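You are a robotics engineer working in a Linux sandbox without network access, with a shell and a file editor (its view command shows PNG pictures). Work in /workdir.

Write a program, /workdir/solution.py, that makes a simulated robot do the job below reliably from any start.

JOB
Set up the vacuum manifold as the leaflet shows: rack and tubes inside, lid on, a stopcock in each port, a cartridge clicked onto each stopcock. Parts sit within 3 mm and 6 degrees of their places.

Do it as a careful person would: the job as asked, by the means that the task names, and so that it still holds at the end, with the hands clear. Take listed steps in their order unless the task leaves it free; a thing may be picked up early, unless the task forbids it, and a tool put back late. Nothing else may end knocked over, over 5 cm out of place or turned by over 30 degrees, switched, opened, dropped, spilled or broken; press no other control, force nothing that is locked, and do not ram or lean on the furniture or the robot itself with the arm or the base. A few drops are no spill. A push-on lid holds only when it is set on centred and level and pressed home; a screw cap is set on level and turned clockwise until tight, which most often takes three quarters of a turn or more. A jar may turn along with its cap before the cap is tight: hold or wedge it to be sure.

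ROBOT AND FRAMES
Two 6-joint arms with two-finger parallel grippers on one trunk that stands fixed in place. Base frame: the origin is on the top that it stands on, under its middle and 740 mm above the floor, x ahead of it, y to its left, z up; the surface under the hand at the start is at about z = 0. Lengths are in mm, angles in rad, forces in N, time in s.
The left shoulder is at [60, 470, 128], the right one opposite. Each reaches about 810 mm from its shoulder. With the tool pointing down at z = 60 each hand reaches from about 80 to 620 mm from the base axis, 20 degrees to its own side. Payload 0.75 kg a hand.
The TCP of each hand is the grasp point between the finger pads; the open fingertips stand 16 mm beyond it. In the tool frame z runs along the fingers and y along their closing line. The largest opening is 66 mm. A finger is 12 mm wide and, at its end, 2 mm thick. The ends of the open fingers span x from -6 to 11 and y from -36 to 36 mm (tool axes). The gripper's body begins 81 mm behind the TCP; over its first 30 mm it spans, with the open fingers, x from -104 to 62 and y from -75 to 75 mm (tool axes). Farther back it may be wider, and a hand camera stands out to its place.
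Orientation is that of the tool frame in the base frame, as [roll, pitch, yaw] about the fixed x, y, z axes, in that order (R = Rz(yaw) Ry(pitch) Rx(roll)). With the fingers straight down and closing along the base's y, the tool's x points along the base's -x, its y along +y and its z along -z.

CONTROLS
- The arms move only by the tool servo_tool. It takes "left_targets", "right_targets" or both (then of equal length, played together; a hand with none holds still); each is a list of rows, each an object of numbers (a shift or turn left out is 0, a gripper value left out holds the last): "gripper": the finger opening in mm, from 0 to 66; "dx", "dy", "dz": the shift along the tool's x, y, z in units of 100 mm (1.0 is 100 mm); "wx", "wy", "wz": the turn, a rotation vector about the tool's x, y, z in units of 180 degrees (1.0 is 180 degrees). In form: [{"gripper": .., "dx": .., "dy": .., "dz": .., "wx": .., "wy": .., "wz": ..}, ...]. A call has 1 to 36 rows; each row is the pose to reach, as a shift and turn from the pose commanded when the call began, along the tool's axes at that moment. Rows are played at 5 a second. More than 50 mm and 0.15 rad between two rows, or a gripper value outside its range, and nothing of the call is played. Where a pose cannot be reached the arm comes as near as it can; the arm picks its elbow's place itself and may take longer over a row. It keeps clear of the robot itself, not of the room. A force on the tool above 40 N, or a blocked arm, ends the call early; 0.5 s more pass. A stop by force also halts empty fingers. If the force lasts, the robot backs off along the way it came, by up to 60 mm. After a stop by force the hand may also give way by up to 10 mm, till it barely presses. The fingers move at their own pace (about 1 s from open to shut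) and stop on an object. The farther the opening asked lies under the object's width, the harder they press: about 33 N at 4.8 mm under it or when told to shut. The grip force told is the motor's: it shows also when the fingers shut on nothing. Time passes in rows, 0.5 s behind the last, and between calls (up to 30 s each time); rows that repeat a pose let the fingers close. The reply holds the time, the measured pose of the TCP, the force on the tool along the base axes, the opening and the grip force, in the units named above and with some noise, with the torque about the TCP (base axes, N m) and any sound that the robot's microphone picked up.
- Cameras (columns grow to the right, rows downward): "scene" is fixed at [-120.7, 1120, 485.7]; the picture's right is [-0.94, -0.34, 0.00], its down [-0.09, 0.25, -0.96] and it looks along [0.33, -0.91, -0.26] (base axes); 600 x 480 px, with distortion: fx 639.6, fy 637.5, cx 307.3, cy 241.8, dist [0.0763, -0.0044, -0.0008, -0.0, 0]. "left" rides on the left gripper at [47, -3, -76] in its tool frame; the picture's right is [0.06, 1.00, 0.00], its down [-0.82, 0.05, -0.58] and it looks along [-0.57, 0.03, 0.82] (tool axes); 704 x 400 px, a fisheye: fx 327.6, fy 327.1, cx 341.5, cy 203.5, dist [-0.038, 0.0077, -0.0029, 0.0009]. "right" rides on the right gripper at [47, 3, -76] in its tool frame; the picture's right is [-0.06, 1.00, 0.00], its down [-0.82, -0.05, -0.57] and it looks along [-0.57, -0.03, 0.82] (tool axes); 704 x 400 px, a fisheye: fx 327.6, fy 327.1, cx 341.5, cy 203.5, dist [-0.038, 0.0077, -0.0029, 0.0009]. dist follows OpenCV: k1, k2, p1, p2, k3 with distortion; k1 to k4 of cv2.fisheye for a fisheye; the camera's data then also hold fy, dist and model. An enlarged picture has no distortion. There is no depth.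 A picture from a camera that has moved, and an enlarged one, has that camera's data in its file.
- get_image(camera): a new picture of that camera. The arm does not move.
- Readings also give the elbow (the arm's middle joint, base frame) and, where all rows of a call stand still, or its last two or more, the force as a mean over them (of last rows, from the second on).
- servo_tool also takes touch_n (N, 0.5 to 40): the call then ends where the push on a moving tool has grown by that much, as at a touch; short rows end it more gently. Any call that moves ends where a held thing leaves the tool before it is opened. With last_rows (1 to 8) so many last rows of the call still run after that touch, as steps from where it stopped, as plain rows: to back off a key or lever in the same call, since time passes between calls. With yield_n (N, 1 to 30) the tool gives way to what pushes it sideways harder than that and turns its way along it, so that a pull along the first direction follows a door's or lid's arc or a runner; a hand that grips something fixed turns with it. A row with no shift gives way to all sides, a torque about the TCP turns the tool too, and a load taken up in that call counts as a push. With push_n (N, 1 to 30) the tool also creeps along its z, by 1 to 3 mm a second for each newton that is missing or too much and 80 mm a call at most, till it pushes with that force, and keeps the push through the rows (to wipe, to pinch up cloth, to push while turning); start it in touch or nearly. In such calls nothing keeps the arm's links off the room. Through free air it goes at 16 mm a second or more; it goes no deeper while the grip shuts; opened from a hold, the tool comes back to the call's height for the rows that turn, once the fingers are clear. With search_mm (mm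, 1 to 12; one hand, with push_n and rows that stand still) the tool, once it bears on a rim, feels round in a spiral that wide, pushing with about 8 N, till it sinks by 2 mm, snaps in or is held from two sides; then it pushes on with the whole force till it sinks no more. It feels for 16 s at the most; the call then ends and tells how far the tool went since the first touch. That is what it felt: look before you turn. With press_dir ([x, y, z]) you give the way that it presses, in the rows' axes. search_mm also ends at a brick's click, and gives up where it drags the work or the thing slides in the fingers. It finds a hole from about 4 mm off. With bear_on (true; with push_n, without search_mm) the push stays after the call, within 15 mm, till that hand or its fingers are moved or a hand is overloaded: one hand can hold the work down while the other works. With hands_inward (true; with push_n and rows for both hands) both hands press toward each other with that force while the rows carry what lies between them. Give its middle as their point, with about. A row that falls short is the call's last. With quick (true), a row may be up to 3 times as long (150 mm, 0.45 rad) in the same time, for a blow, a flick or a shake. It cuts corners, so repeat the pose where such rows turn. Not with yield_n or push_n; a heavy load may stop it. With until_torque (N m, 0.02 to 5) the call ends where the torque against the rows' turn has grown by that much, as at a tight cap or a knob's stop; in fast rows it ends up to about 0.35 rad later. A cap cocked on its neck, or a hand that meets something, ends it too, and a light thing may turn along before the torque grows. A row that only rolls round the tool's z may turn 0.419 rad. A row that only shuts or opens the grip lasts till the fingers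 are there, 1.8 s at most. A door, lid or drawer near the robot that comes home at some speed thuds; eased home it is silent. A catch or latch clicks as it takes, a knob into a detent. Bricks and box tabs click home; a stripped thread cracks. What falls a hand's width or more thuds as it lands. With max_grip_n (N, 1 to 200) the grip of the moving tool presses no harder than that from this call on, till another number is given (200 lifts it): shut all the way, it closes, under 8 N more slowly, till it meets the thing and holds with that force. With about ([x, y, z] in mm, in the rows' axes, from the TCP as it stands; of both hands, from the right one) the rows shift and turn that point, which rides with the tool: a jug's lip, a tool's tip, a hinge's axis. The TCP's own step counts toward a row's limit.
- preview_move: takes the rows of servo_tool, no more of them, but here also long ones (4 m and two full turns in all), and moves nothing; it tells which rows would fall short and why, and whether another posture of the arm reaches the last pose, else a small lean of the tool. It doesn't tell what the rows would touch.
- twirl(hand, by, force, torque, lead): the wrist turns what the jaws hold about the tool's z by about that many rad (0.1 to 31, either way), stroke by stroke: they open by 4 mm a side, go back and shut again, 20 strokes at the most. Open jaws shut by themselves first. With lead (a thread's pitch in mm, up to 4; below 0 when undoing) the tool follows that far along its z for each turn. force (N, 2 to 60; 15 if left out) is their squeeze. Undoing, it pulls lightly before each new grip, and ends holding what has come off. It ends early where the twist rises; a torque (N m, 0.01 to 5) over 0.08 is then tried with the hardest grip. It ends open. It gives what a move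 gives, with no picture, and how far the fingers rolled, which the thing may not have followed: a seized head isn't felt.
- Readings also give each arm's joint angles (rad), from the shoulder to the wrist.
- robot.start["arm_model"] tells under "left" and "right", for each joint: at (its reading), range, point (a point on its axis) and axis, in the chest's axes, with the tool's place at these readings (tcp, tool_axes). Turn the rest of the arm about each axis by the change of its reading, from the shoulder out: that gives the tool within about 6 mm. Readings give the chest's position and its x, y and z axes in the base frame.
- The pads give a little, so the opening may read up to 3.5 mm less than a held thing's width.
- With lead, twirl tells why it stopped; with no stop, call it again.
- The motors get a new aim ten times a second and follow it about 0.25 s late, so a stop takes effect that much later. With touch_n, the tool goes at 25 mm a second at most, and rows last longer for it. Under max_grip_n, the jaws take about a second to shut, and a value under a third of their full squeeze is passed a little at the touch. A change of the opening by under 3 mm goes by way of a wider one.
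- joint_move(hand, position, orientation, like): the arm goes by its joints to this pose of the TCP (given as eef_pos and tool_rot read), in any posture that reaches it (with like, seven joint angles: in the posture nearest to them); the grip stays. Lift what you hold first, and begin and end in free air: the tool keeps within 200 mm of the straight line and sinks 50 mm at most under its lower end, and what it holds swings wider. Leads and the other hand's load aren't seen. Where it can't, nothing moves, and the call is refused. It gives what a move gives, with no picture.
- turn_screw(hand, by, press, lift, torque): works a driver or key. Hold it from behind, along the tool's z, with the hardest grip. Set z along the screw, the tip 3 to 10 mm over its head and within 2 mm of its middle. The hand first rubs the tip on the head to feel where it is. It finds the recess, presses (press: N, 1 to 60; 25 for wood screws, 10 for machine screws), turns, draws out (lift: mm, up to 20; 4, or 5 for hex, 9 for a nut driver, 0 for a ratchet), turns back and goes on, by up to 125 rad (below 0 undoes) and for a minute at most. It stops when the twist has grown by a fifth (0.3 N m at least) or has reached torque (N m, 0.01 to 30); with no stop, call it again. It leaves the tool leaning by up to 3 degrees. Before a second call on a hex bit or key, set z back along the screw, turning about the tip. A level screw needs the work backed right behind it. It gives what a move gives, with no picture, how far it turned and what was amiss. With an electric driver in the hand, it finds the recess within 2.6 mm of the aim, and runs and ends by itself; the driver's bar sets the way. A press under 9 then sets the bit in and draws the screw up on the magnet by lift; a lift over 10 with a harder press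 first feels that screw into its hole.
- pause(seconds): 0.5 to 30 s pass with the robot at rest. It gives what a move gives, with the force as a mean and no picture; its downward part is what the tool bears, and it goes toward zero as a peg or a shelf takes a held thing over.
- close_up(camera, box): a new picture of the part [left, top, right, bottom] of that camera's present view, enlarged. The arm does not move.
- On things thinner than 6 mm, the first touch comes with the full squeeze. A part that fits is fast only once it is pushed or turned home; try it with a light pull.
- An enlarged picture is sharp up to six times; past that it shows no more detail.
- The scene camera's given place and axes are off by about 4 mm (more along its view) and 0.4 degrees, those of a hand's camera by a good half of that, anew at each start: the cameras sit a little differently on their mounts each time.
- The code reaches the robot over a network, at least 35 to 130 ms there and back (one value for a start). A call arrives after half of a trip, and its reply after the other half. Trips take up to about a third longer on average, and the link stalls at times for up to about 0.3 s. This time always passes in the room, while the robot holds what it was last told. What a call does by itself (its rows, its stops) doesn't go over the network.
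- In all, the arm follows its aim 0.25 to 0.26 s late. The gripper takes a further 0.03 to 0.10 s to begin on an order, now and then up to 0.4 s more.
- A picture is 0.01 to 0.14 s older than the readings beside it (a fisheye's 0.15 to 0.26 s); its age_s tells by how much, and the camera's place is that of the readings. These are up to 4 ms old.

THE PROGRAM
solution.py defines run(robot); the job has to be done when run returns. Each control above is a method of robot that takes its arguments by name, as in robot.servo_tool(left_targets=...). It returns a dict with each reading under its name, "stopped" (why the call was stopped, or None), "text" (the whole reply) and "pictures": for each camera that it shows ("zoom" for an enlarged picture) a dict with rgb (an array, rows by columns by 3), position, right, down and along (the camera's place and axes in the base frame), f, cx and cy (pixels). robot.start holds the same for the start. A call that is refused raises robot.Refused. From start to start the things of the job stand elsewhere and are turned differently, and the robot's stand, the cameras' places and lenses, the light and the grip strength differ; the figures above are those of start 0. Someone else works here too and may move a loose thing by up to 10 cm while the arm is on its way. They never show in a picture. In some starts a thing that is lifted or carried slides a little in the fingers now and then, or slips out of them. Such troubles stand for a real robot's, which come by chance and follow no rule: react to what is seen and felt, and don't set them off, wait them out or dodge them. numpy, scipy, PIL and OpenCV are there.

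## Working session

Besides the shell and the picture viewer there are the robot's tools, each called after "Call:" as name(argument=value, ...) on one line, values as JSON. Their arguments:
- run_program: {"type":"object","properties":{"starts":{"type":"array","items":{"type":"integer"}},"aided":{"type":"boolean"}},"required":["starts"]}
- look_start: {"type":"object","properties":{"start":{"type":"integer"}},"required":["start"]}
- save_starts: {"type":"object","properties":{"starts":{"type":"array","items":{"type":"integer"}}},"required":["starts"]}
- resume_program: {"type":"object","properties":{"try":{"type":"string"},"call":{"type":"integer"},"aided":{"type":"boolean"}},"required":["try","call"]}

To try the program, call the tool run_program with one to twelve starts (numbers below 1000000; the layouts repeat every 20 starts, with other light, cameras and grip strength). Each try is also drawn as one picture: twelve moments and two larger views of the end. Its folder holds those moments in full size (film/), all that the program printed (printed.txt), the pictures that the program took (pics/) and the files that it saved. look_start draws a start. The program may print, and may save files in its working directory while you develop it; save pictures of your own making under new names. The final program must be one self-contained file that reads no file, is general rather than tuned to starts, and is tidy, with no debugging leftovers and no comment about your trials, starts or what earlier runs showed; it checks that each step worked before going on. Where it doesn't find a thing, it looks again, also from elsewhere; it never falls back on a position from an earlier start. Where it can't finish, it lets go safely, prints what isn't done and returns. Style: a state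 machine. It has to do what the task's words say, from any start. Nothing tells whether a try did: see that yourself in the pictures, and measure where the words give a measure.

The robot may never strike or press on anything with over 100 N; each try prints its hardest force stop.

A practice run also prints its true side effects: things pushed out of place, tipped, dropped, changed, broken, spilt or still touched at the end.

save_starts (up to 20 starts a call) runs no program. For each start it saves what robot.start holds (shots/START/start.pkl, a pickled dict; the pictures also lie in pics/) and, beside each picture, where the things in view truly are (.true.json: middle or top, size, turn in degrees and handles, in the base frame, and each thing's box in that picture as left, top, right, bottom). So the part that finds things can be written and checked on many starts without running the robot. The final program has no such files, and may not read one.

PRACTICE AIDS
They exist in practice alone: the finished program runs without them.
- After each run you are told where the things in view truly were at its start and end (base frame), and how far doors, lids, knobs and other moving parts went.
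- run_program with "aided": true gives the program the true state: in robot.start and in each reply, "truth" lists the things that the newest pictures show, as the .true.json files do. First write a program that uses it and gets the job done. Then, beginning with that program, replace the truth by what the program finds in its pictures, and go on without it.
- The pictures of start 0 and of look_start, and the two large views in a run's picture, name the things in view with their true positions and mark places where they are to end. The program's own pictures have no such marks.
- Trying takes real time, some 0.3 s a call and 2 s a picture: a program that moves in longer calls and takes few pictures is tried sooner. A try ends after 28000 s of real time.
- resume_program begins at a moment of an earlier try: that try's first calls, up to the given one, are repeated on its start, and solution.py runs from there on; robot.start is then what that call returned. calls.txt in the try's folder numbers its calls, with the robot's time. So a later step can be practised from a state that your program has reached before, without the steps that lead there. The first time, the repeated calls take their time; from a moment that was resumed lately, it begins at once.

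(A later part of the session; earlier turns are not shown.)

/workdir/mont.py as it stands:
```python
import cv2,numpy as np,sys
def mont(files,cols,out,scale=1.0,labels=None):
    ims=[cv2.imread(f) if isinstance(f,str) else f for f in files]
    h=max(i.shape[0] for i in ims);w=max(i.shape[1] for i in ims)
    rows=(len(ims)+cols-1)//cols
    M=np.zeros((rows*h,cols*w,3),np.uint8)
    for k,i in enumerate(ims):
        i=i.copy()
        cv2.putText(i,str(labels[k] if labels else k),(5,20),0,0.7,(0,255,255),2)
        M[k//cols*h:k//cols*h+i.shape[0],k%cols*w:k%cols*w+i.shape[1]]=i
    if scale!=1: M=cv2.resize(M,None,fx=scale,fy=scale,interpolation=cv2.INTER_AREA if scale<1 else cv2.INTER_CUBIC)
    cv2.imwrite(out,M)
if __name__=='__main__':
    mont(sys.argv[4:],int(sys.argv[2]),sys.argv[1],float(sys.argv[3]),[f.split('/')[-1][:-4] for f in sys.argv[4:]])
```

```bash
cd /workdir; cat src/c_vis.py; cat dv.py
```

```text
# ---------------------------------------------------------------- pictures and edge fitting

def sample(image, pixels):
    flat = pixels.reshape(-1, 2).astype(np.float32)
    rows = np.concatenate([flat, np.zeros((-len(flat) % 512, 2), np.float32)]).reshape(-1, 512, 2)
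    out = cv2.remap(image, rows, None, cv2.INTER_LINEAR, borderMode=cv2.BORDER_REPLICATE)
    return out.reshape(-1, 3)[:len(flat)].reshape(pixels.shape[:-1] + (3,))


def response(step, contrast):
    """How well a measured colour step agrees with the expected one; weak ones may go either way."""
    size = np.sqrt((step * step) @ np.float32([1, 2, 2]))
    signed = (step * unit(contrast).astype(np.float32)).sum(-1)
    sure = (np.abs(contrast[..., 0]) > .3) | (norm(contrast[..., 1:]) > .2)
    return np.where(sure, signed, np.maximum(signed, .7 * size))


class Picture:
    """A close-up. Poses handed to its methods are in the camera's frame."""

    def __init__(self, data, arm):
        self.arm, self.f, self.middle = arm, data['f'], np.array([data['cx'], data['cy']])
        rgb = cv2.GaussianBlur(np.asarray(data['rgb'], np.float32), (0, 0), .8)
        plain = rgb[::6, ::6].reshape(-1, 3)
        plain = plain[(plain.min(1) > 40) & (plain.max(1) < np.minimum(250, 1.35 * plain.min(1)))]
        white = np.median(plain / plain.mean(1, keepdims=True), 0) if len(plain) > 200 else np.ones(3)
        mix = np.array([[1 / 3, 1 / 3, 1 / 3], [1, -1, 0], [.5, .5, -1]]) / white
        self.levels = [cv2.transform(rgb, mix)]
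        for _ in range(4):
            self.levels.append(cv2.pyrDown(self.levels[-1]))
        self.free = np.zeros(rgb.shape[:2], np.uint8)
        self.free[3:-3, 3:-3] = 1

    def pixels(self, points):
        return points[..., :2] * (self.f / np.maximum(points[..., 2:], 2)) + self.middle.astype(points.dtype)

    def rays(self, pixels):
        flat = (np.asarray(pixels, float) - self.middle) / self.f
        return unit(np.concatenate([flat, np.ones_like(flat[..., :1])], -1))

    def cover(self, solids, M, margin):
        """Marks what these solids hide."""
        for solid in solids:
            corners = carry(M, solid.corners)
            hull = cv2.convexHull(self.pixels(corners).astype(np.int32))
            cv2.fillConvexPoly(self.free, hull, 0)
            cv2.polylines(self.free, [hull], True, 0, int(2 * margin * self.f / 100) + 1)

    def shows(self, pixels):
        rows, columns = self.free.shape
        return self.free[np.clip(pixels[..., 1], 0, rows - 1).astype(int),
                         np.clip(pixels[..., 0], 0, columns - 1).astype(int)] > 0

    def coloured(self, paint):
        light, red, yellow = np.moveaxis(self.levels[0], -1, 0)
        red, yellow = red / (light + 15), yellow / (light + 15)
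        return (self.free > 0) & {
            'red': (red > .42) & (red > 1.15 * yellow), 'green': (red < -.27) & (yellow > -.12),
            'blue': (yellow < -.36) & (red < -.1), 'brass': (yellow > .42) & (red > .1) & (red < .8 * yellow)}[paint]

    def blobs(self, paint):
        """Sight lines to the patches of that colour, with their solid angles."""
        _, _, stats, middles = cv2.connectedComponentsWithStats(self.coloured(paint).astype(np.uint8))
        return [(ray, area * ray[2] ** 3 / self.f ** 2)
                for ray, area in zip(self.rays(middles[1:]), stats[1:, 4]) if area >= 6]

    def support(self, poses, points, side, contrast, blur):
        """For each pose, the mean evidence for these edge points when looking blur mm to both sides."""
        spread = blur * self.f / np.median(poses[:, 2, 3])
        level = int(np.clip(np.log2(spread) + .3, 0, len(self.levels) - 1))
        poses = poses.astype(np.float32)
        inner, outer = (self.pixels(np.float32(points + sign * blur * side) @ poses[:, :3, :3].transpose(0, 2, 1)
                                    + poses[:, None, :3, 3]) for sign in (-1, 1))
        a, b = (sample(self.levels[level], at / 2 ** level) for at in (inner, outer))
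        evidence = response((a - b) / ((a + b)[..., :1] / 2 + 15), contrast)
        return (np.tanh(evidence / .2) * (self.shows(inner) & self.shows(outer))).mean(1)


class Fit:
    """Draws a model's edges onto those in the picture, from the pose M and within the prior (M0, S)."""

    def __init__(self, picture, edges, M, M0, S, reaches):
        self.M, self.matched, self.count, self.colour = M, 0., 0, 0.
        stiffness = np.linalg.inv(S + 1e-8 * np.eye(6))
        for reach in reaches:
            points, tangents, side, contrast = edges(self.M)
            arms = points @ self.M[:3, :3].T
            seen = arms + self.M[:3, 3]
            at = picture.pixels(seen)
            keep = picture.shows(at)
            if keep.sum() < 8:
                self.count = 0
                return
            arms, seen, at, contrast = arms[keep], seen[keep], at[keep], contrast[keep]
            along = unit(picture.pixels(seen + .1 * tangents[keep] @ self.M[:3, :3].T) - at)
            across = along[:, ::-1] * [-1, 1]
            outward = picture.pixels(seen + .1 * side[keep] @ self.M[:3, :3].T) - at
            across *= np.where((outward * across).sum(1) < 0, -1, 1)[:, None]
            offsets, strength = self.peaks(picture, at, along, across, contrast, reach + 2)
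            slope = np.c_[across, -(across * seen[:, :2]).sum(1) / seen[:, 2]] * picture.f / seen[:, 2:]
            J = np.c_[slope, np.cross(arms, slope)]
            step, rows, astray = np.zeros(6), np.arange(len(J)), between(M0, self.M)
            for scale in np.geomspace(reach, max(reach / 3, .7), 4):
                weights = strength / (1 + ((offsets - (J @ step)[:, None]) / scale) ** 2) ** 2
                best = weights.argmax(1)
                weighted = J.T * weights[rows, best] * (.15 / scale ** 2)
                self.H, pull = weighted @ J, weighted @ offsets[rows, best]
                step = np.linalg.solve(self.H + stiffness, pull - stiffness @ astray)
            self.M, self.pull = nudged(self.M, step), pull - self.H @ step
        tolerance = max(1.1, .2 * picture.f / self.M[2, 3])
        good = (np.abs(offsets[rows, best] - J @ step) < tolerance) & (strength[rows, best] > 0)
        bright = norm(contrast[:, 1:]) > .35
        self.count, self.matched = len(J), good.mean()
        self.colour = good[bright].mean() if bright.sum() > 5 else self.matched
        self.merit = (good * np.sqrt(strength[rows, best])).sum() / (len(J) + 10)
        astray = between(M0, self.M)
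        self.surprise = astray @ stiffness @ astray

    @staticmethod
    def peaks(picture, at, along, across, contrast, reach):
        """The candidate edges on a short line across each model edge: offsets in pixels, and weights."""
        line = at[:, None] + np.arange(-reach - 2, reach + 3)[:, None] * across[:, None]
        profile = sum(sample(picture.levels[0], line + d * along[:, None]) for d in (-1.5, 0, 1.5)) / 3
        step = (profile[:, :-2] - profile[:, 2:]) / (profile[..., :1].mean(1, keepdims=True) + 15)
        r = response(step, contrast[:, None]) * picture.shows(line[:, 1:-1])
        a, b, c = r[:, :-2], r[:, 1:-1], r[:, 2:]
        peak = (b > a) & (b >= c) & (b > .02)
        offsets = np.arange(-reach, reach + 1) + peak * .5 * (a - c) / np.where(peak, a - 2 * b + c, 1)
        b = b * peak
        return offsets, np.clip(b / .2, 0, 1) ** .7 * np.sqrt(b / (b.max(1, keepdims=True) + 1e-6))
import json,pickle,glob,sys,time
exec(open('/workdir/src/a_geo.py').read());exec(open('/workdir/src/c_vis.py').read())
from mont import mont
import lib
np.set_printoptions(precision=2,suppress=True,linewidth=200)
def load(f):
    p=json.load(open(f[:-4]+'.json'));p['rgb']=cv2.imread(f)[...,::-1].copy();return p
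def edger(solids,pic,px=5):
    return lambda M: outline(solids,inverse(M)[:3,3],max(px*norm(M[:3,3])/pic.f,.3))
def overlay(rgb,pic,items,k=1.,crop=False,gamma=1):
    img=(255*(rgb[...,::-1]/255.)**gamma).astype(np.uint8);img=cv2.resize(img,None,fx=k,fy=k,interpolation=cv2.INTER_CUBIC if k>1 else cv2.INTER_AREA);al=[]
    for it in items:
        solids,M=it[:2];col=it[2] if len(it)>2 else (0,255,0)
        P=outline(solids,inverse(M)[:3,3],max(5*norm(M[:3,3])/pic.f/k,.2))[0];u=pic.pixels(carry(M,P));u=(u[pic.shows(u)]+.5)*k-.5;al.append(u)
        for p in u: cv2.circle(img,(int(p[0]*16),int(p[1]*16)),10,col,-1,cv2.LINE_AA,4)
    if crop and len(np.concatenate(al)):
        u=np.concatenate(al);a=np.maximum(u.min(0)-25,0).astype(int);b=(u.max(0)+25).astype(int);img=img[a[1]:b[1],a[0]:b[0]]
    return img
def shape(make,p0,views,iters=4,prior=.05,verbose=False):
    "views: dicts pic,M,S,(M0),(args); joint refinement of shape parameters"
    from scipy.spatial import cKDTree
    p=np.array(p0,float)
    for it in range(iters):
        A=np.eye(len(p))*prior;b=prior*(np.array(p0)-p)
        for v in views:
            pic=v['pic'];mk=lambda p:make(*p,**v.get('args',{}));sol=mk(p);M0=v.get('M0',v['M'])
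            F=Fit(pic,edger(sol,pic),v['M'],M0,v['S'],(6,3,2))
            if not F.count: continue
            M=v['M']=F.M;v['fit']=F;eye=inverse(M)[:3,3]
            P,T,S,C=edger(sol,pic)(M);Q=carry(M,P);at=pic.pixels(Q);k=pic.shows(at);P,T,S,C,Q,at=P[k],T[k],S[k],C[k],Q[k],at[k]
            al=unit(pic.pixels(carry(M,P+.1*T))-at);n=al[:,::-1]*[-1,1];n*=np.sign(((pic.pixels(carry(M,P+.1*S))-at)*n).sum(1))[:,None]
            off,st=Fit.peaks(pic,at,al,n,C,8);sg=3 if it<iters-2 else 1.5;w=st/(1+(off/sg)**2)**2;j=w.argmax(1);r=np.arange(len(P));w=w[r,j];e=off[r,j]
            sl=np.c_[n,-(n*Q[:,:2]).sum(1)/Q[:,2]]*pic.f/Q[:,2:];J=np.c_[sl,np.cross(Q-M[:3,3],sl)];Js=[]
            def cloud(sol):
                E=[x for s in sol for x in s.edges(eye,.25)];return np.concatenate([x[0] for x in E]),np.concatenate([x[1] for x in E])
            for i in range(len(p)):
                pp=p.copy();pp[i]+=.1;Pc,Tc=cloud(mk(pp));jj=cKDTree(Pc).query(P)[1];d=Pc[jj]-P;d-=(d*Tc[jj]).sum(1)[:,None]*Tc[jj];d[norm(d)>.4]=0;d[norm(d)<.006]=0
                Js.append(((d@M[:3,:3].T)*sl).sum(1)/.1)
            Js=np.array(Js).T;W=w*.15;Si=np.linalg.inv(v['S']);Hi=np.linalg.inv((J.T*W)@J+Si);B=(Js.T*W)@J
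            A+=(Js.T*W)@Js-B@Hi@B.T;b+=(Js.T*W)@e-B@Hi@((J.T*W)@e-Si@between(M0,M))
        p+=np.linalg.solve(A,b)
        if verbose: print(p)
    return p,np.sqrt(np.diag(np.linalg.inv(A)))
```

```bash
cd /workdir; cat lib.py; cat solution.py; cat an9.py
```

```text
import numpy as np, cv2, pickle, json, time
from scipy.spatial.transform import Rotation as Ro
np.set_printoptions(precision=2,suppress=True,linewidth=200)
def unit(v):
    v=np.asarray(v,float); return v/np.linalg.norm(v,axis=-1,keepdims=True)
def rv(v): return Ro.from_rotvec(v).as_matrix()
def logR(R): return Ro.from_matrix(R).as_rotvec()
def Rz(a): return rv([0,0,a])
def Ry(a): return rv([0,a,0])
def Rx(a): return rv([a,0,0])
def pose(R,p):
    T=np.eye(4);T[:3,:3]=R;T[:3,3]=p;return T
def inv(T): return pose(T[:3,:3].T,-T[:3,:3].T@T[:3,3])
def xf(T,P): return np.asarray(P,float)@T[:3,:3].T+T[:3,3]
def down(yaw=0,tilt=0):
    "yaw: heading of the hand (its -x), tilt>0: fingers point forward"
    return Rz(yaw)@Ry(-tilt)@np.diag([-1.,1,-1])
SH={'left':np.array([60,470,128.]),'right':np.array([60,-470,128.])}
UP,FORE,HAND,OFF=305.94,300.,199.7,0.1974
def rdpose(r,h): return pose(Ro.from_euler('xyz',r[h+'_tool_rot']).as_matrix(),r[h+'_eef_pos'])
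def rdq(r,h): return np.array(r[h+'_joint angles'])[[0,1,3,4,5,6]]
class Cam:
    def __init__(s,p):
        s.T=pose(Ro.from_matrix(np.c_[p['right'],p['down'],p['along']]).as_matrix(),p['position'])
        s.f=np.array([p['f'],p.get('fy',p['f'])]);s.c=np.array([p['cx'],p['cy']]);s.model=p.get('model');s.k=p.get('dist');s.rgb=p.get('rgb')
    def projc(s,q):
        if s.model=='fisheye':
            r=np.hypot(q[...,0],q[...,1])+1e-9;th=np.arctan2(r,q[...,2]);k=s.k
            td=th*(1+k[0]*th**2+k[1]*th**4+k[2]*th**6+k[3]*th**8)
            return q[...,:2]*(td/r)[...,None]*s.f+s.c
        u=q[...,:2]/q[...,2:]
        if s.model=='radial':
            k=s.k;x,y=u[...,0],u[...,1];r2=x*x+y*y;g=1+k[0]*r2+k[1]*r2**2+k[4]*r2**3
            u=np.stack([x*g+2*k[2]*x*y+k[3]*(r2+2*x*x),y*g+k[2]*(r2+2*y*y)+2*k[3]*x*y],-1)
        return u*s.f+s.c
    def proj(s,P): return s.projc(xf(inv(s.T),P))
    def rayc(s,uv):
        u=(np.asarray(uv,float)-s.c)/s.f
        if s.model=='fisheye':
            td=np.linalg.norm(u,axis=-1)+1e-9;th=td.copy();k=s.k
            for _ in range(8): th=td/(1+k[0]*th**2+k[1]*th**4+k[2]*th**6+k[3]*th**8)
            return np.concatenate([u*(np.sin(th)/td)[...,None],np.cos(th)[...,None]],-1)
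        if s.model=='radial':
            v=u.copy()
            for _ in range(8): v=v+u-(s.projc(np.concatenate([v,np.ones_like(v[...,:1])],-1))-s.c)/s.f
            u=v
        return unit(np.concatenate([u,np.ones_like(u[...,:1])],-1))
    def ray(s,uv): return s.rayc(uv)@s.T[:3,:3].T
    def onz(s,uv,z):
        d=s.ray(uv);return s.T[:3,3]+d*((z-s.T[2,3])/d[...,2:])
def loadcam(f):
    p=json.load(open(f[:-4]+'.json'));p['rgb']=cv2.imread(f)[...,::-1].copy();return Cam(p)
class Dev:
    def __init__(s,robot):
        s.r=robot;s.last=robot.start;s.cmd={h:rdpose(robot.start,h) for h in SH};s.log=[];s.n=0
    def rec(s,r,**k):
        if 'left_eef_pos' in r: s.last=r
        s.n+=1
        d={a:b for a,b in r.items() if a!='pictures'};d.update(k);d['n']=s.n;d['cmd']={h:s.cmd[h].copy() for h in SH};s.log.append(d);return r
    def meas(s,h): return rdpose(s.last,h)
    def go(s,h,T,step=40,grip=None,hold=0,**kw):
        A=s.cmd[h];D=inv(A)@T;w=logR(D[:3,:3])
        n=int(max(np.linalg.norm(D[:3,3])/step,np.linalg.norm(w)/0.13))+1
        ts=list(np.arange(1,n+1)/n)+[1]*hold
        rows=[dict(zip(('dx','dy','dz','wx','wy','wz'),map(float,np.r_[D[:3,3]*t/100,w*t/np.pi]))) for t in ts]
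        if grip is not None: rows[0]['gripper']=grip
        r=s.r.servo_tool(**{h+'_targets':rows},**kw);s.cmd[h]=T.copy()
        if r['stopped']:
            print('STOP',r['stopped']);s.cmd[h]=rdpose(r,h)
        return s.rec(r,hand=h)
    def img(s,c):
        r=s.rec(s.r.get_image(camera=c),cam=c);return Cam(r['pictures'][c])
    def zoom(s,c,box):
        r=s.rec(s.r.close_up(camera=c,box=[int(b) for b in box]),cam=c,box=box);return Cam(r['pictures']['zoom'])
    def save(s): pickle.dump(s.log,open('log.pkl','wb'))
def fk(h,q,full=False):
    s=1 if h=='right' else -1
    A=Rz(s*q[0]);el=SH[h]+A@np.array([np.sin(q[1]+OFF),0,np.cos(q[1]+OFF)])*UP
    F=A@Ry(q[1]+q[2]);wr=el+F[:,2]*FORE
    R=F@Rz(q[3])@Ry(q[4])@Rz(s*q[5])
    T=pose(R,wr+R[:,2]*HAND)
    return (T,el,wr) if full else T
LO=np.array([-3.05,-1.81,0.035,-3.05,-1.83,-3.05]);HI=np.array([3.05,1.22,3.1,3.05,2.199,3.05])
def ik(h,T):
    s=1 if h=='right' else -1
    w=T[:3,3]-T[:3,2]*HAND-SH[h];az=np.arctan2(w[1],w[0]);L=np.linalg.norm(w)
    c=(L*L-UP*UP-FORE*FORE)/(2*UP*FORE)
    if abs(c)>1: return None
    b=np.arccos(c);a=np.arctan2(np.hypot(w[0],w[1]),w[2])-np.arctan2(FORE*np.sin(b),UP+FORE*np.cos(b))
    q1=a-OFF;q2=b+OFF
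    M=(Rz(az)@Ry(q1+q2)).T@T[:3,:3]
    q=np.array([s*az,q1,q2,np.arctan2(M[1,2],M[0,2]),np.arccos(np.clip(M[2,2],-1,1)),s*np.arctan2(M[2,1],-M[2,0])])
    return q if (q>=LO).all() and (q<=HI).all() else None
CAMP=np.array([47,0,-76.])
def view(target,dist,yaw,tilt,off=0.25):
    "tool pose whose camera sees target at dist, off rad above the picture's middle"
    R=down(yaw,tilt);a=0.61-off
    return pose(R,np.array(target)-R@(CAMP+dist*np.array([-np.sin(a),0,np.cos(a)])))

def zoomat(d,c,P,half,cam=None):
    cam=cam or Cam(d.r.start['pictures'][c])
    if c!='scene' and cam is None: raise ValueError
    u=cam.proj(P);s=max(half*cam.f[0]/np.linalg.norm(P-cam.T[:3,3]),30)
    H,W=cam.rgb.shape[:2]
    return d.zoom(c,[max(u[0]-s,0),max(u[1]-s,0),min(u[0]+s,W),min(u[1]+s,H)])
MOUNT={'left':pose(rv([-.4900,-.4625,1.4600]),[47,-2.8,-75.7]),'right':pose(rv([-.4692,-.4982,1.5744]),[47,2.8,-75.3])}
def chain(h,q):
    "joint points (6,3), axes (6,3), tool pose"
    s=1 if h=='right' else -1
    A=Rz(s*q[0]);el=SH[h]+A@np.array([np.sin(q[1]+OFF),0,np.cos(q[1]+OFF)])*UP
    F=A@Ry(q[1]+q[2]);wr=el+F[:,2]*FORE;G=F@Rz(q[3]);R=G@Ry(q[4])@Rz(s*q[5])
    return np.array([SH[h],SH[h],el,wr,wr,wr]),np.array([[0,0,s],A[:,1],A[:,1],F[:,2],G[:,1],s*R[:,2]]),pose(R,wr+R[:,2]*HAND)
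def jac(h,q):
    O,A,T=chain(h,q);return np.c_[np.cross(A,T[:3,3]-O),A].T
def gravity(h,q):
    O,A,T=chain(h,q);t=np.zeros(6)
    for m,p,n in((.8,O[1]*.35+O[2]*.65,2),(.8,O[2]*.4+O[3]*.6,3),(.9,xf(T,[-8,0,-125]),6)):
        t[:n]+=(np.cross(p-O[:n],[0,0,-9.81*m])*A[:n]).sum(1)/1000
    return t
import sys; sys.path.insert(0,'/workdir')
from lib import *
def run(robot):
    d=Dev(robot)
    t=time.time()
    try: go(d)
    finally: d.save(); print('real',time.time()-t)
def jm(d,h,T):
    q=ik(h,T)
    if q is None or fk(h,q,True)[1][1]<-535: print('no ik',T[:3,3]);return False
    d.rec(d.r.joint_move(hand=h,position=T[:3,3].tolist(),orientation=Ro.from_matrix(T[:3,:3]).as_euler('xyz').tolist()));d.cmd[h]=T;return True
def look(d,h,P,dist,yaw,tilt,halves,off=0.3):
    T=view(P,dist,yaw,tilt,off)
    q=ik(h,T)
    if q is None or fk(h,q,True)[1][1]<-535: print('no ik',P,yaw,tilt);return
    A=d.cmd[h].copy();A[2,3]=max(A[2,3],170);B=T.copy();B[2,3]=max(B[2,3],170)
    d.go(h,A);jm(d,h,B);d.go(h,T,hold=2);c=d.img(h)
    for k in halves: zoomat(d,h,np.array(P,float),k,c)
def go(d):
    jm(d,'left',pose(down(0),[330,400,250]));jm(d,'right',pose(down(0.3),[330,-330,250]))
    S=[135,-295,10]
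    look(d,'right',S,190,1.2,-.2,[45]);look(d,'right',S,190,2.2,0,[45]);look(d,'right',S,190,0,-.1,[45])
    C=[395,-435,9]
    for yaw,tilt in((0,0),(0,.6),(1.3,0),(-1.3,0)): look(d,'right',C,160,yaw,tilt,[50])
    d.go('right',pose(down(0),[520,-470,150]),hold=2)
    for g in (66,40,24,12,0):
        d.go('right',d.cmd['right'],grip=g,hold=6);d.zoom('right',[180,60,500,380]);d.zoom('right',[341-g*1.8-50,90,341+g*1.8+50,190+g])
    d.go('right',pose(down(0.3),[330,-380,250]),grip=66)
    look(d,'left',[350,270,30],380,-0.3,0,[200],.4)
    look(d,'left',[400,270,30],280,-1.57,0.5,[130],0.1)
    look(d,'left',[400,270,30],320,0,0.6,[130],0.1)
    look(d,'left',[365,270,70],180,0,0,[50],0.3)
    look(d,'left',[600,0,120],450,-0.5,0.5,[280],0.0)
    look(d,'left',[0,0,200],450,-2.0,0.9,[280],0.0)
from dv import *
def fingers(zt=17.5,x0=-3.7,x1=6.4,t0=1.5,a0=-10.7,a1=9.4,t1=13.1,y0=-.1,y1=1.9,gap=66):
    return [Block((a0,gap/2+y1,zt-20),(a1,gap/2+t1,zt),top=(x0,gap/2+y0,x1,gap/2+t0)),Block((a0,-gap/2-t1,zt-20),(a1,-gap/2-y1,zt),top=(x0,-gap/2-t0,x1,-gap/2-y0))]
for b in (): pass
_B=Block
def Block(l,h,top): return _B(l,h,'dark',False,top)
views=[]
def add(p,h,gap,S):
    pic=Picture(p,None);M=inverse(lib.MOUNT[h])
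    v,u=np.mgrid[:pic.free.shape[0],:pic.free.shape[1]];d=pic.rays(np.stack([u,v],-1))@M[:3,:3];o=lib.MOUNT[h][:3,3]
    pic.free&=(d[...,0]/d[...,2]>-.68).astype(np.uint8)&(np.abs(d[...,1]/d[...,2]*85+o[1])<gap/2+10).astype(np.uint8)
    mv=nudged(M,np.c_[np.random.normal(0,2.5,(1500,3)),np.zeros((1500,3))]);P,T,Sd,C=edger(fingers(gap=gap),pic)(M)
    A=mv[pic.support(mv,P,Sd,C,1).argmax()];F=Fit(pic,edger(fingers(gap=gap),pic),A,M,S,(8,5,3))
    if F.count: views.append(dict(pic=pic,M=F.M,M0=M,S=S,args=dict(gap=gap),rgb=p['rgb'],h=h,q=F.matched))
S=np.diag(np.array([2.5,2.5,2.5,.004,.004,.004])**2)
L=pickle.load(open('runs/010_start2/log.pkl','rb'));gaps=[l['right_finger_gap'] for l in L if l['n'] in(30,33,36,39,42,29,32,35,38,41) and 'right_finger_gap' in l];print(gaps)
for s in range(20):
    d=pickle.load(open(f'shots/{s}/start.pkl','rb'))
    for h in('left','right'):
        c=lib.Cam(d['pictures'][h]);v,u=np.mgrid[:300,:700];uv=c.projc(np.stack([(u-350)/650,(v-250)/650,np.ones(u.shape)],-1)).astype(np.float32)
        add(dict(rgb=cv2.remap(c.rgb,uv[...,0],uv[...,1],cv2.INTER_CUBIC),f=650,cx=350,cy=250),h,66,S)

for n,g in ((35,66),(36,66),(38,40),(39,40),(42,24),(43,24),(45,12),(46,12)): add(load(f'runs/010_start2/pics/0{n}_zoom.png'),'right',g,S)
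p=[17.5,-3.7,6.4,1.5,-10.7,9.4,13.1,-.1,1.9]
p,sd=shape(fingers,p,views[-8:]+[v for v in views[:-8] if v['q']>.75],10,.01);print(p,sd)
for v in views[-8:]: print(between(inverse(v['M0']),inverse(v['M']))*[1,1,1,57,57,57],round(v['fit'].matched,2))
D=[]
for v in views[:-8]:
    F=Fit(v['pic'],edger(fingers(*p),v['pic']),v['M'],v['M0'],S,(8,5,3,2))
    if F.count and F.matched>.75: D.append(np.r_[between(inverse(v['M0']),inverse(F.M))[:3],v['h']=='left'])
D=np.array(D);print(len(D),D.mean(0),D.std(0),D[D[:,3]>0].mean(0),D[D[:,3]==0].mean(0))
mont([overlay(v['rgb'],v['pic'],[(fingers(*p,**v['args']),v['M'])],1,True) for v in views[-7::2]],2,'v/a.png')
```

View /workdir/start0/pics/000_scene.png

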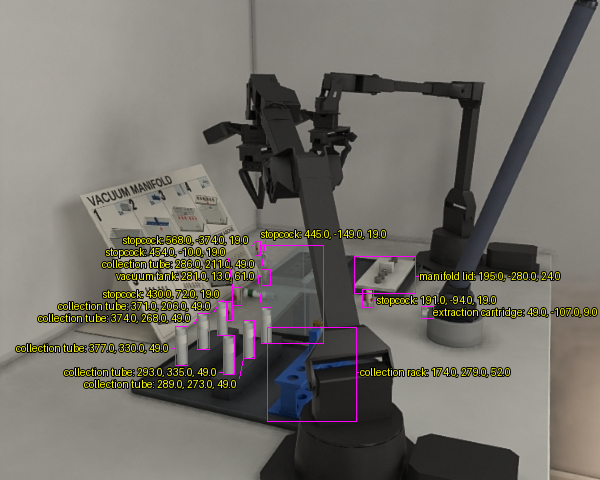

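```bash
cd /workdir; cat mont.py; cat alltrue.py; python3 alltrue.py | cut -c1-420 | head -90; ls runs/*/pics | head -5; for d in runs/*; do echo $d $(ls $d/pics/*zoom.png 2>/dev/null | wc -l) $(ls $d); done
```

```text
import cv2,numpy as np,sys
def mont(files,cols,out,scale=1.0,labels=None):
    ims=[cv2.imread(f) if isinstance(f,str) else f for f in files]
    h=max(i.shape[0] for i in ims);w=max(i.shape[1] for i in ims)
    rows=(len(ims)+cols-1)//cols
    M=np.zeros((rows*h,cols*w,3),np.uint8)
    for k,i in enumerate(ims):
        i=i.copy()
        cv2.putText(i,str(labels[k] if labels else k),(5,20),0,0.7,(0,255,255),2)
        M[k//cols*h:k//cols*h+i.shape[0],k%cols*w:k%cols*w+i.shape[1]]=i
    if scale!=1: M=cv2.resize(M,None,fx=scale,fy=scale,interpolation=cv2.INTER_AREA if scale<1 else cv2.INTER_CUBIC)
    cv2.imwrite(out,M)
if __name__=='__main__':
    mont(sys.argv[4:],int(sys.argv[2]),sys.argv[1],float(sys.argv[3]),[f.split('/')[-1][:-4] for f in sys.argv[4:]])
import json,pickle
def things(s):
    T={}
    for c in ('scene','left','right'):
        for t in json.load(open(f'shots/{s}/pics/000_{c}.true.json'))['things']:
            T[(t['name'],tuple(t['centre']))]=t
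    return list(T.values())
if __name__=='__main__':
  for s in range(20):
    d=pickle.load(open(f'shots/{s}/start.pkl','rb'))
    p=d['pictures']['scene']
    print('==',s,p['position'],p['f'],p['rgb'].shape,d['pictures']['left']['f'],d['left_eef_pos'],d['right_eef_pos'])
    by={}
    for t in things(s): by.setdefault(t['name'],[]).append(t)
    for n,l in by.items():
        print('  ',n,l[0]['size'],' '.join('(%d,%d,%d|%d,%d)'%(*t['centre'],t['yaw'],t['tilt']) for t in l))
== 0 [-120.7 1120.   485.7] 639.6 (480, 600, 3) 327.6 [347.0, 62.3, 253.2] [329.1, -258.6, 255.4]
   vacuum tank [224.0, 112.0, 121.0] (281,13,61|-87,0)
   collection rack [198.0, 66.0, 96.0] (174,279,52|-93,0)
   collection tube [16.0, 16.0, 90.0] (293,335,49|-93,0) (289,273,49|-93,0) (286,211,49|-93,0) (377,330,49|-93,0) (374,268,49|-93,0) (371,206,49|-93,0)
   manifold lid [224.0, 92.0, 40.0] (195,-280,24|-90,0)
   stopcock [12.0, 20.0, 37.0] (430,72,19|-172,0) (405,-465,19|-166,0) (454,-10,19|162,0) (568,-374,19|-7,0) (191,-94,19|79,0) (445,-149,19|-94,0)
   extraction cartridge [20.0, 20.0, 74.0] (49,-107,9|-32,88)
== 1 [ -65.   234.  1455.8] 639.6 (480, 600, 3) 327.6 [286.9, 27.6, 252.9] [308.3, -282.9, 322.5]
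   vacuum tank [224.0, 112.0, 121.0] (334,-5,61|-87,0)
   collection rack [198.0, 66.0, 96.0] (155,2,48|-78,0)
   collection tube [16.0, 16.0, 90.0] (363,332,49|-89,0) (364,270,49|-89,0) (365,208,49|-89,0) (448,333,49|-89,0) (449,271,49|-89,0) (450,209,49|-89,0)
   manifold lid [224.0, 92.0, 40.0] (245,-280,24|-90,0)
   stopcock [12.0, 20.0, 37.0] (451,46,19|-142,0) (76,-149,19|59,0) (447,-127,19|83,0) (241,-36,19|27,0) (321,-284,23|68,0) (485,-334,23|-62,0)
   extraction cartridge [20.0, 20.0, 74.0] (446,109,9|-85,88)
== 2 [-200.5  301.1 1490. ] 639.6 (480, 600, 3) 327.6 [300.1, 470.6, 324.0] [292.1, -299.4, 331.7]
   vacuum tank [224.0, 112.0, 121.0] (190,-66,61|-174,0)
   collection rack [198.0, 66.0, 96.0] (250,270,52|-90,0)
   collection tube [16.0, 16.0, 90.0] (365,332,49|-90,0) (365,270,49|-90,0) (365,208,49|-90,0) (450,332,49|-90,0) (450,270,49|-90,0) (450,208,49|-90,0)
   manifold lid [224.0, 92.0, 40.0] (245,-280,24|-90,0)
   stopcock [12.0, 20.0, 37.0] (482,-42,19|29,0) (420,-30,19|145,0) (138,-303,5|-85,90) (131,-284,19|72,0) (332,-249,23|-17,0) (447,-467,19|56,0)
   extraction cartridge [20.0, 20.0, 74.0] (416,39,9|-5,88)
== 3 [-168.9 1159.5 1266.1] 639.6 (480, 600, 3) 327.6 [287.8, 21.0, 252.7] [343.4, -238.0, 255.7]
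   vacuum tank [224.0, 112.0, 121.0] (335,-5,61|-90,0)
   collection rack [198.0, 66.0, 96.0] (234,278,52|-97,0)
   collection tube [16.0, 16.0, 90.0] (356,325,49|-97,0) (348,263,49|-97,0) (340,202,49|-97,0) (440,314,49|-97,0) (432,252,49|-97,0) (424,191,49|-97,0)
   manifold lid [224.0, 92.0, 40.0] (245,-280,24|-90,0)
   stopcock [12.0, 20.0, 37.0] (214,46,19|-118,0) (485,-241,9|-92,90) (251,-3,19|38,0) (432,-129,19|-168,0) (349,-148,19|-32,0)
   extraction cartridge [20.0, 20.0, 74.0] (604,-295,9|-133,88) (433,-16,8|71,88)
== 4 [ -13.8    2.9 1100.5] 639.6 (480, 600, 3) 327.6 [286.4, 36.5, 254.1] [406.7, -361.3, 256.5]
   vacuum tank [224.0, 112.0, 121.0] (333,7,61|-173,0)
   collection rack [198.0, 66.0, 96.0] (181,258,52|-96,0)
   collection tube [16.0, 16.0, 90.0] (302,307,49|-96,0) (295,245,49|-96,0) (288,183,49|-96,0) (387,297,49|-96,0) (380,236,49|-96,0) (373,174,49|-96,0)
   manifold lid [224.0, 92.0, 40.0] (245,-280,24|-90,0)
   stopcock [12.0, 20.0, 37.0] (120,-135,19|-70,0) (531,-397,12|85,122) (411,-96,19|-167,0) (487,-26,19|-56,0) (406,-301,23|-155,0) (322,-156,19|-50,0)
   extraction cartridge [20.0, 20.0, 74.0] (405,-242,12|-23,88)
== 5 [-283.1 -126.9 1537.3] 639.6 (480, 600, 3) 327.6 [300.2, 469.4, 324.2] [302.6, -442.5, 344.4]
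   vacuum tank [224.0, 112.0, 121.0] (280,9,61|-89,0)
   collection rack [198.0, 66.0, 96.0] (184,273,52|-93,0)
   collection tube [16.0, 16.0, 90.0] (302,329,49|-93,0) (298,267,49|-93,0) (295,205,49|-93,0) (387,324,49|-93,0) (383,262,49|-93,0) (380,200,49|-93,0)
   manifold lid [224.0, 92.0, 40.0] (195,-280,24|-90,0)
   stopcock [12.0, 20.0, 37.0] (120,-13,19|52,0) (423,-22,19|-27,0) (434,-112,19|-177,0) (73,-213,19|-131,0) (174,-15,19|-160,0) (120,-212,19|-31,0)
   extraction cartridge [20.0, 20.0, 74.0] (378,-270,41|28,0)
== 6 [   5.2 -138.1 1191.9] 480.2 (480, 600, 3) 327.6 [395.6, 468.5, 248.1] [321.8, -266.8, 256.7]
   vacuum tank [224.0, 112.0, 121.0] (484,-46,61|101,0)
   collection rack [198.0, 66.0, 96.0] (302,215,52|-89,0)
   collection tube [16.0, 16.0, 90.0] (416,278,49|-89,0) (417,216,49|-89,0) (418,154,49|-89,0) (501,279,49|-89,0) (502,217,49|-89,0) (503,155,49|-89,0)
   manifold lid [224.0, 92.0, 40.0] (328,-335,24|93,0)
   stopcock [12.0, 20.0, 37.0] (361,-151,19|-26,0) (226,-312,19|136,0) (467,-519,19|177,0) (195,-265,19|-150,0) (502,-539,19|3,0) (563,-460,19|-105,0)
   extraction cartridge [20.0, 20.0, 74.0] (322,-122,9|-176,88)
== 7 [  38.7  241.4 1113.9] 468.0 (480, 600, 3) 327.6 [395.8, 469.4, 299.3] [300.7, -291.1, 306.2]
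   vacuum tank [224.0, 112.0, 121.0] (226,6,61|-60,0)
   collection rack [198.0, 66.0, 96.0] (252,269,52|-90,0)
   collection tube [16.0, 16.0, 90.0] (366,332,49|-90,0) (367,270,49|-90,0) (367,208,49|-90,0) (451,333,49|-90,0) (452,271,49|-90,0) (452,209,49|-90,0)
   manifold lid [224.0, 92.0, 40.0] (245,-280,24|-90,0)
   stopcock [12.0, 20.0, 37.0] (475,100,19|100,0) (546,-429,19|-5,0) (491,-128,19|95,0) (418,-149,12|76,105) (368,-68,19|-55,0) (498,-240,23|28,0)
   extraction cartridge [20.0, 20.0, 74.0] (461,-59,9|69,88)
== 8 [  92.1   71.8 1196.1] 518.0 (480, 600, 3) 327.6 [287.5, 23.9, 254.2] [338.2, -292.0, 286.4]
   vacuum tank [224.0, 112.0, 121.0] (417,-35,61|-18,0)
   collection rack [198.0, 66.0, 96.0] (277,233,52|-96,0)
   collection tube [16.0, 16.0, 90.0] (398,284,49|-96,0) (392,222,49|-96,0) (386,160,49|-96,0) (482,276,49|-96,0) (476,214,49|-96,0) (470,152,49|-96,0)
   manifold lid [224.0, 92.0, 40.0] (295,-330,24|-90,0)
   stopcock [12.0, 20.0, 37.0] (456,-411,9|107,90) (166,-278,19|-64,0) (315,-181,19|62,0) (247,52,19|129,0) (376,-199,19|40,0) (474,-317,23|-100,0)
   extraction cartridge [20.0, 20.0, 74.0] (540,-323,12|180,88)
== 9 [-134.6  483.2  961.7] 522.5 (480, 600, 3) 327.6 [299.7, 470.1, 315.4] [314.4, -390.9, 321.0]
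   vacuum tank [224.0, 112.0, 121.0] (240,-11,61|-67,0)
   collection rack [198.0, 66.0, 96.0] (198,261,52|-89,0)
   collection tube [16.0, 16.0, 90.0] (312,324,49|-89,0) (313,262,49|-89,0) (314,200,49|-89,0) (397,325,49|-89,0) (398,263,49|-89,0) (399,201,49|-89,0)
   manifold lid [224.0, 92.0, 40.0] (195,-280,24|-90,0)
   stopcock [12.0, 20.0, 37.0] (546,-285,19|-16,0) (466,-465,19|-73,0) (358,12,19|-1,0) (432,-175,9|-77,90) (274,-282,23|64,0) (367,-72,19|-144,0)
   extraction cartridge [20.0, 20.0, 74.0] (277,-237,12|145,88)
== 10 [ -86.5  189.7 1461.4] 598.2 (480, 600, 3) 327.6 [395.3, 472.2, 249.5] [295.0, -340.0, 256.6]
   vacuum tank [224.0, 112.0, 121.0] (335,-5,61|-90,0)
   collection rack [198.0, 66.0, 96.0] (191,291,52|-99,0)
   collection tube [16.0, 16.0, 90.0] (314,333,49|-99,0) (304,272,49|-99,0) (294,211,49|-99,0) (398,320,49|-99,0) (388,259,49|-99,0) (378,197,49|-99,0)
   manifold lid [224.0, 92.0, 40.0] (245,-280,24|-90,0)
   stopcock [12.0, 20.0, 37.0] (490,-343,23|-118,0) (248,44,19|92,0) (97,-59,19|-159,0) (319,-482,19|83,0) (563,-253,19|58,0) (476,-272,23|107,0)
   extraction cartridge [20.0, 20.0, 74.0] (406,-140,8|-90,88)
== 11 [ -59.9   28.1 1036. ] 618.2 (480, 600, 3) 327.6 [286.5, 35.2, 253.2] [291.7, -300.6, 344.1]
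   vacuum tank [224.0, 112.0, 121.0] (335,-5,61|-90,0)
   collection rack [198.0, 66.0, 96.0] (184,254,52|-108,0)
   collection tube [16.0, 16.0, 90.0] (306,318,49|-93,0) (303,256,49|-93,0) (299,194,49|-93,0) (391,313,49|-93,0) (387,251,49|-93,0) (384,189,49|-93,0)
   manifold lid [224.0, 92.0, 40.0] (245,-280,24|-90,0)
   stopcock [12.0, 20.0, 37.0] (414,-242,23|127,0) (176,77,19|-139,0) (333,-148,19|-128,0) (477,-92,19|8,0) (407,-142,19|-111,0) (499,-382,23|-167,0)
   extraction cartridge [20.0, 20.0, 74.0] (216,-73,9|-119,88)
== 12 [  36.9  -33.1 1171.2] 455.6 (480, 600, 3) 327.6 [396.3, 470.3, 298.1] [310.3, -281.5, 304.4]
   vacuum tank [224.0, 112.0, 121.0] (290,-43,61|16,0)
   collection rack [198.0, 66.0, 96.0] (181,186,52|-85,0)
   collection tube [16.0, 16.0, 90.0] (289,259,49|-85,0) (295,197,49|-85,0) (301,136,49|-85,0) (374,267,49|-85,0) (380,205,49|-85,0) (386,144,49|-85,0)
   manifold lid [224.0, 92.0, 40.0] (245,-330,24|-90,0)
   stopcock [12.0, 20.0, 37.0] (561,-531,19|140,0) (518,-344,19|115,0) (395,-164,19|-117,0) (403,-411,23|-147,0) (97,-283,19|34,0) (256,-502,19|48,0)
runs/002_start1/pics:
000_left.json
000_left.png
000_right.json
000_right.png
runs/002_start1 0 pics
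runs/003_start4 12 calls.txt film film.png pics printed.txt solution.py
runs/004_start2 0 calls.txt film film.png log.pkl pics printed.txt solution.py
runs/005_start1 1 calls.txt film film.png log.pkl pics printed.txt solution.py
runs/005_start10 1 calls.txt film film.png log.pkl pics printed.txt solution.py
runs/005_start13 1 calls.txt film film.png log.pkl pics printed.txt solution.py
runs/005_start2 1 calls.txt film film.png log.pkl pics printed.txt solution.py
runs/005_start22 1 calls.txt film film.png log.pkl pics printed.txt solution.py
runs/005_start33 1 calls.txt film film.png log.pkl pics printed.txt solution.py
runs/006_start13 19 calls.txt film film.png log.pkl pics printed.txt solution.py
runs/007_start1 13 calls.txt film film.png log.pkl pics printed.txt solution.py
runs/008_start1 0 calls.txt film film.png log.pkl pics printed.txt solution.py
runs/008_start2 0 calls.txt film film.png log.pkl pics printed.txt solution.py
runs/008_start21 0 calls.txt film film.png log.pkl pics printed.txt solution.py
runs/009_start2 15 calls.txt film film.png log.pkl pics printed.txt solution.py
runs/010_start2 21 calls.txt film film.png log.pkl pics printed.txt solution.py
```

```bash
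cd /workdir; python3 mont.py v/a.png 7 0.32 runs/006_start13/pics/*zoom.png runs/007_start1/pics/*zoom.png; python3 mont.py v/b.png 7 0.32 runs/009_start2/pics/*zoom.png runs/010_start2/pics/*zoom.png; python3 alltrue.py | cut -c1-420 | sed -n '90,150p' | grep -v tube
```

```text
   stopcock [12.0, 20.0, 37.0] (561,-531,19|140,0) (518,-344,19|115,0) (395,-164,19|-117,0) (403,-411,23|-147,0) (97,-283,19|34,0) (256,-502,19|48,0)
   extraction cartridge [20.0, 20.0, 74.0] (316,-323,13|11,88)
== 13 [-117.4  -95.5 1494.3] 639.6 (480, 600, 3) 327.6 [286.9, 29.2, 253.3] [390.8, -379.4, 255.6]
   vacuum tank [224.0, 112.0, 121.0] (322,14,61|-94,0)
   collection rack [198.0, 66.0, 96.0] (250,270,52|-90,0)
   manifold lid [224.0, 92.0, 40.0] (245,-280,24|-90,0)
   stopcock [12.0, 20.0, 37.0] (249,-142,19|177,0) (314,-199,23|-32,0) (205,-18,19|-165,0) (330,-235,23|-167,0) (431,-46,19|41,0) (663,-280,19|76,0)
   extraction cartridge [20.0, 20.0, 74.0] (537,-303,9|2,88)
== 14 [ 107.    97.  1080.6] 418.2 (480, 600, 3) 327.6 [286.3, 34.0, 254.6] [331.1, -254.6, 256.8]
   vacuum tank [224.0, 112.0, 121.0] (266,-11,61|166,0)
   collection rack [198.0, 66.0, 96.0] (180,247,52|-85,0)
   manifold lid [224.0, 92.0, 40.0] (245,-280,24|-90,0)
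   stopcock [12.0, 20.0, 37.0] (285,-435,19|-139,0) (417,-144,19|127,0) (487,-20,19|-136,0) (391,-193,23|-7,0) (521,-343,19|34,0) (392,-250,11|-144,90)
   extraction cartridge [20.0, 20.0, 74.0] (86,-225,9|-122,88)
== 15 [ -21.1  738.8 1113.4] 639.6 (480, 600, 3) 327.6 [287.7, 20.3, 253.9] [316.5, -314.8, 281.3]
   vacuum tank [224.0, 112.0, 121.0] (253,-54,61|-176,0)
   collection rack [198.0, 66.0, 96.0] (243,207,52|97,0)
   manifold lid [224.0, 92.0, 40.0] (278,-313,24|-90,0)
   stopcock [12.0, 20.0, 37.0] (530,-542,19|160,0) (365,-379,23|17,0) (474,-252,23|171,0) (406,-56,19|-87,0) (669,-334,19|-140,0) (488,-508,19|-18,0)
   extraction cartridge [20.0, 20.0, 74.0] (476,-41,9|19,88)
== 16 [  37.6    4.8 1209.5] 444.3 (480, 600, 3) 327.6 [300.2, 471.3, 323.1] [301.2, -366.1, 328.4]
   vacuum tank [224.0, 112.0, 121.0] (196,2,61|-70,0)
   collection rack [198.0, 66.0, 96.0] (268,285,52|-63,0)
   manifold lid [224.0, 92.0, 40.0] (241,-273,24|-90,0)
   stopcock [12.0, 20.0, 37.0] (431,-44,19|-135,0) (384,66,19|-3,0) (332,-343,23|-12,0) (398,-252,9|95,90) (541,-382,19|87,0) (278,-416,19|23,0)
   extraction cartridge [20.0, 20.0, 74.0] (411,-110,8|-50,88)
== 17 [ -77.5   87.4 1118. ] 424.6 (480, 600, 3) 327.6 [300.2, 470.9, 324.0] [257.1, -330.7, 374.7]
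   vacuum tank [224.0, 112.0, 121.0] (304,16,61|-87,0)
   collection rack [198.0, 66.0, 96.0] (200,270,52|-90,0)
   manifold lid [224.0, 92.0, 40.0] (195,-280,24|-90,0)
   stopcock [12.0, 20.0, 37.0] (189,35,19|-109,0) (434,-173,23|-179,0) (425,49,19|109,0) (477,-436,19|90,0) (93,-226,7|86,90) (276,-228,23|-11,0)
   extraction cartridge [20.0, 20.0, 74.0] (284,-430,8|55,88)
== 18 [-112.1  406.8 1013.3] 456.7 (480, 600, 3) 327.6 [396.2, 468.6, 287.5] [321.3, -405.4, 295.0]
   vacuum tank [224.0, 112.0, 121.0] (182,6,61|-109,0)
   collection rack [198.0, 66.0, 96.0] (178,280,52|-78,0)
   manifold lid [224.0, 92.0, 40.0] (145,-280,24|-90,0)
   stopcock [12.0, 20.0, 37.0] (556,-276,19|0,0) (327,-25,19|116,0) (324,60,19|-133,0) (347,-523,19|67,0) (395,-249,23|76,0) (7,-294,19|-145,0)
   extraction cartridge [20.0, 20.0, 74.0] (290,-358,12|177,88)
== 19 [  15.6  270.2 1099. ] 522.9 (480, 600, 3) 327.6 [300.0, 469.7, 324.0] [270.5, -228.5, 333.3]
   vacuum tank [224.0, 112.0, 121.0] (216,12,61|166,0)
   collection rack [198.0, 66.0, 96.0] (175,275,52|-93,0)
   manifold lid [224.0, 92.0, 40.0] (245,-280,24|-90,0)
   stopcock [12.0, 20.0, 37.0] (451,-40,19|167,0) (487,-220,23|145,0) (420,-53,19|2,0) (316,-331,23|-122,0) (553,-338,19|-154,0) (239,-111,19|-126,0)
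   extraction cartridge [20.0, 20.0, 74.0] (465,37,9|-98,88)
```

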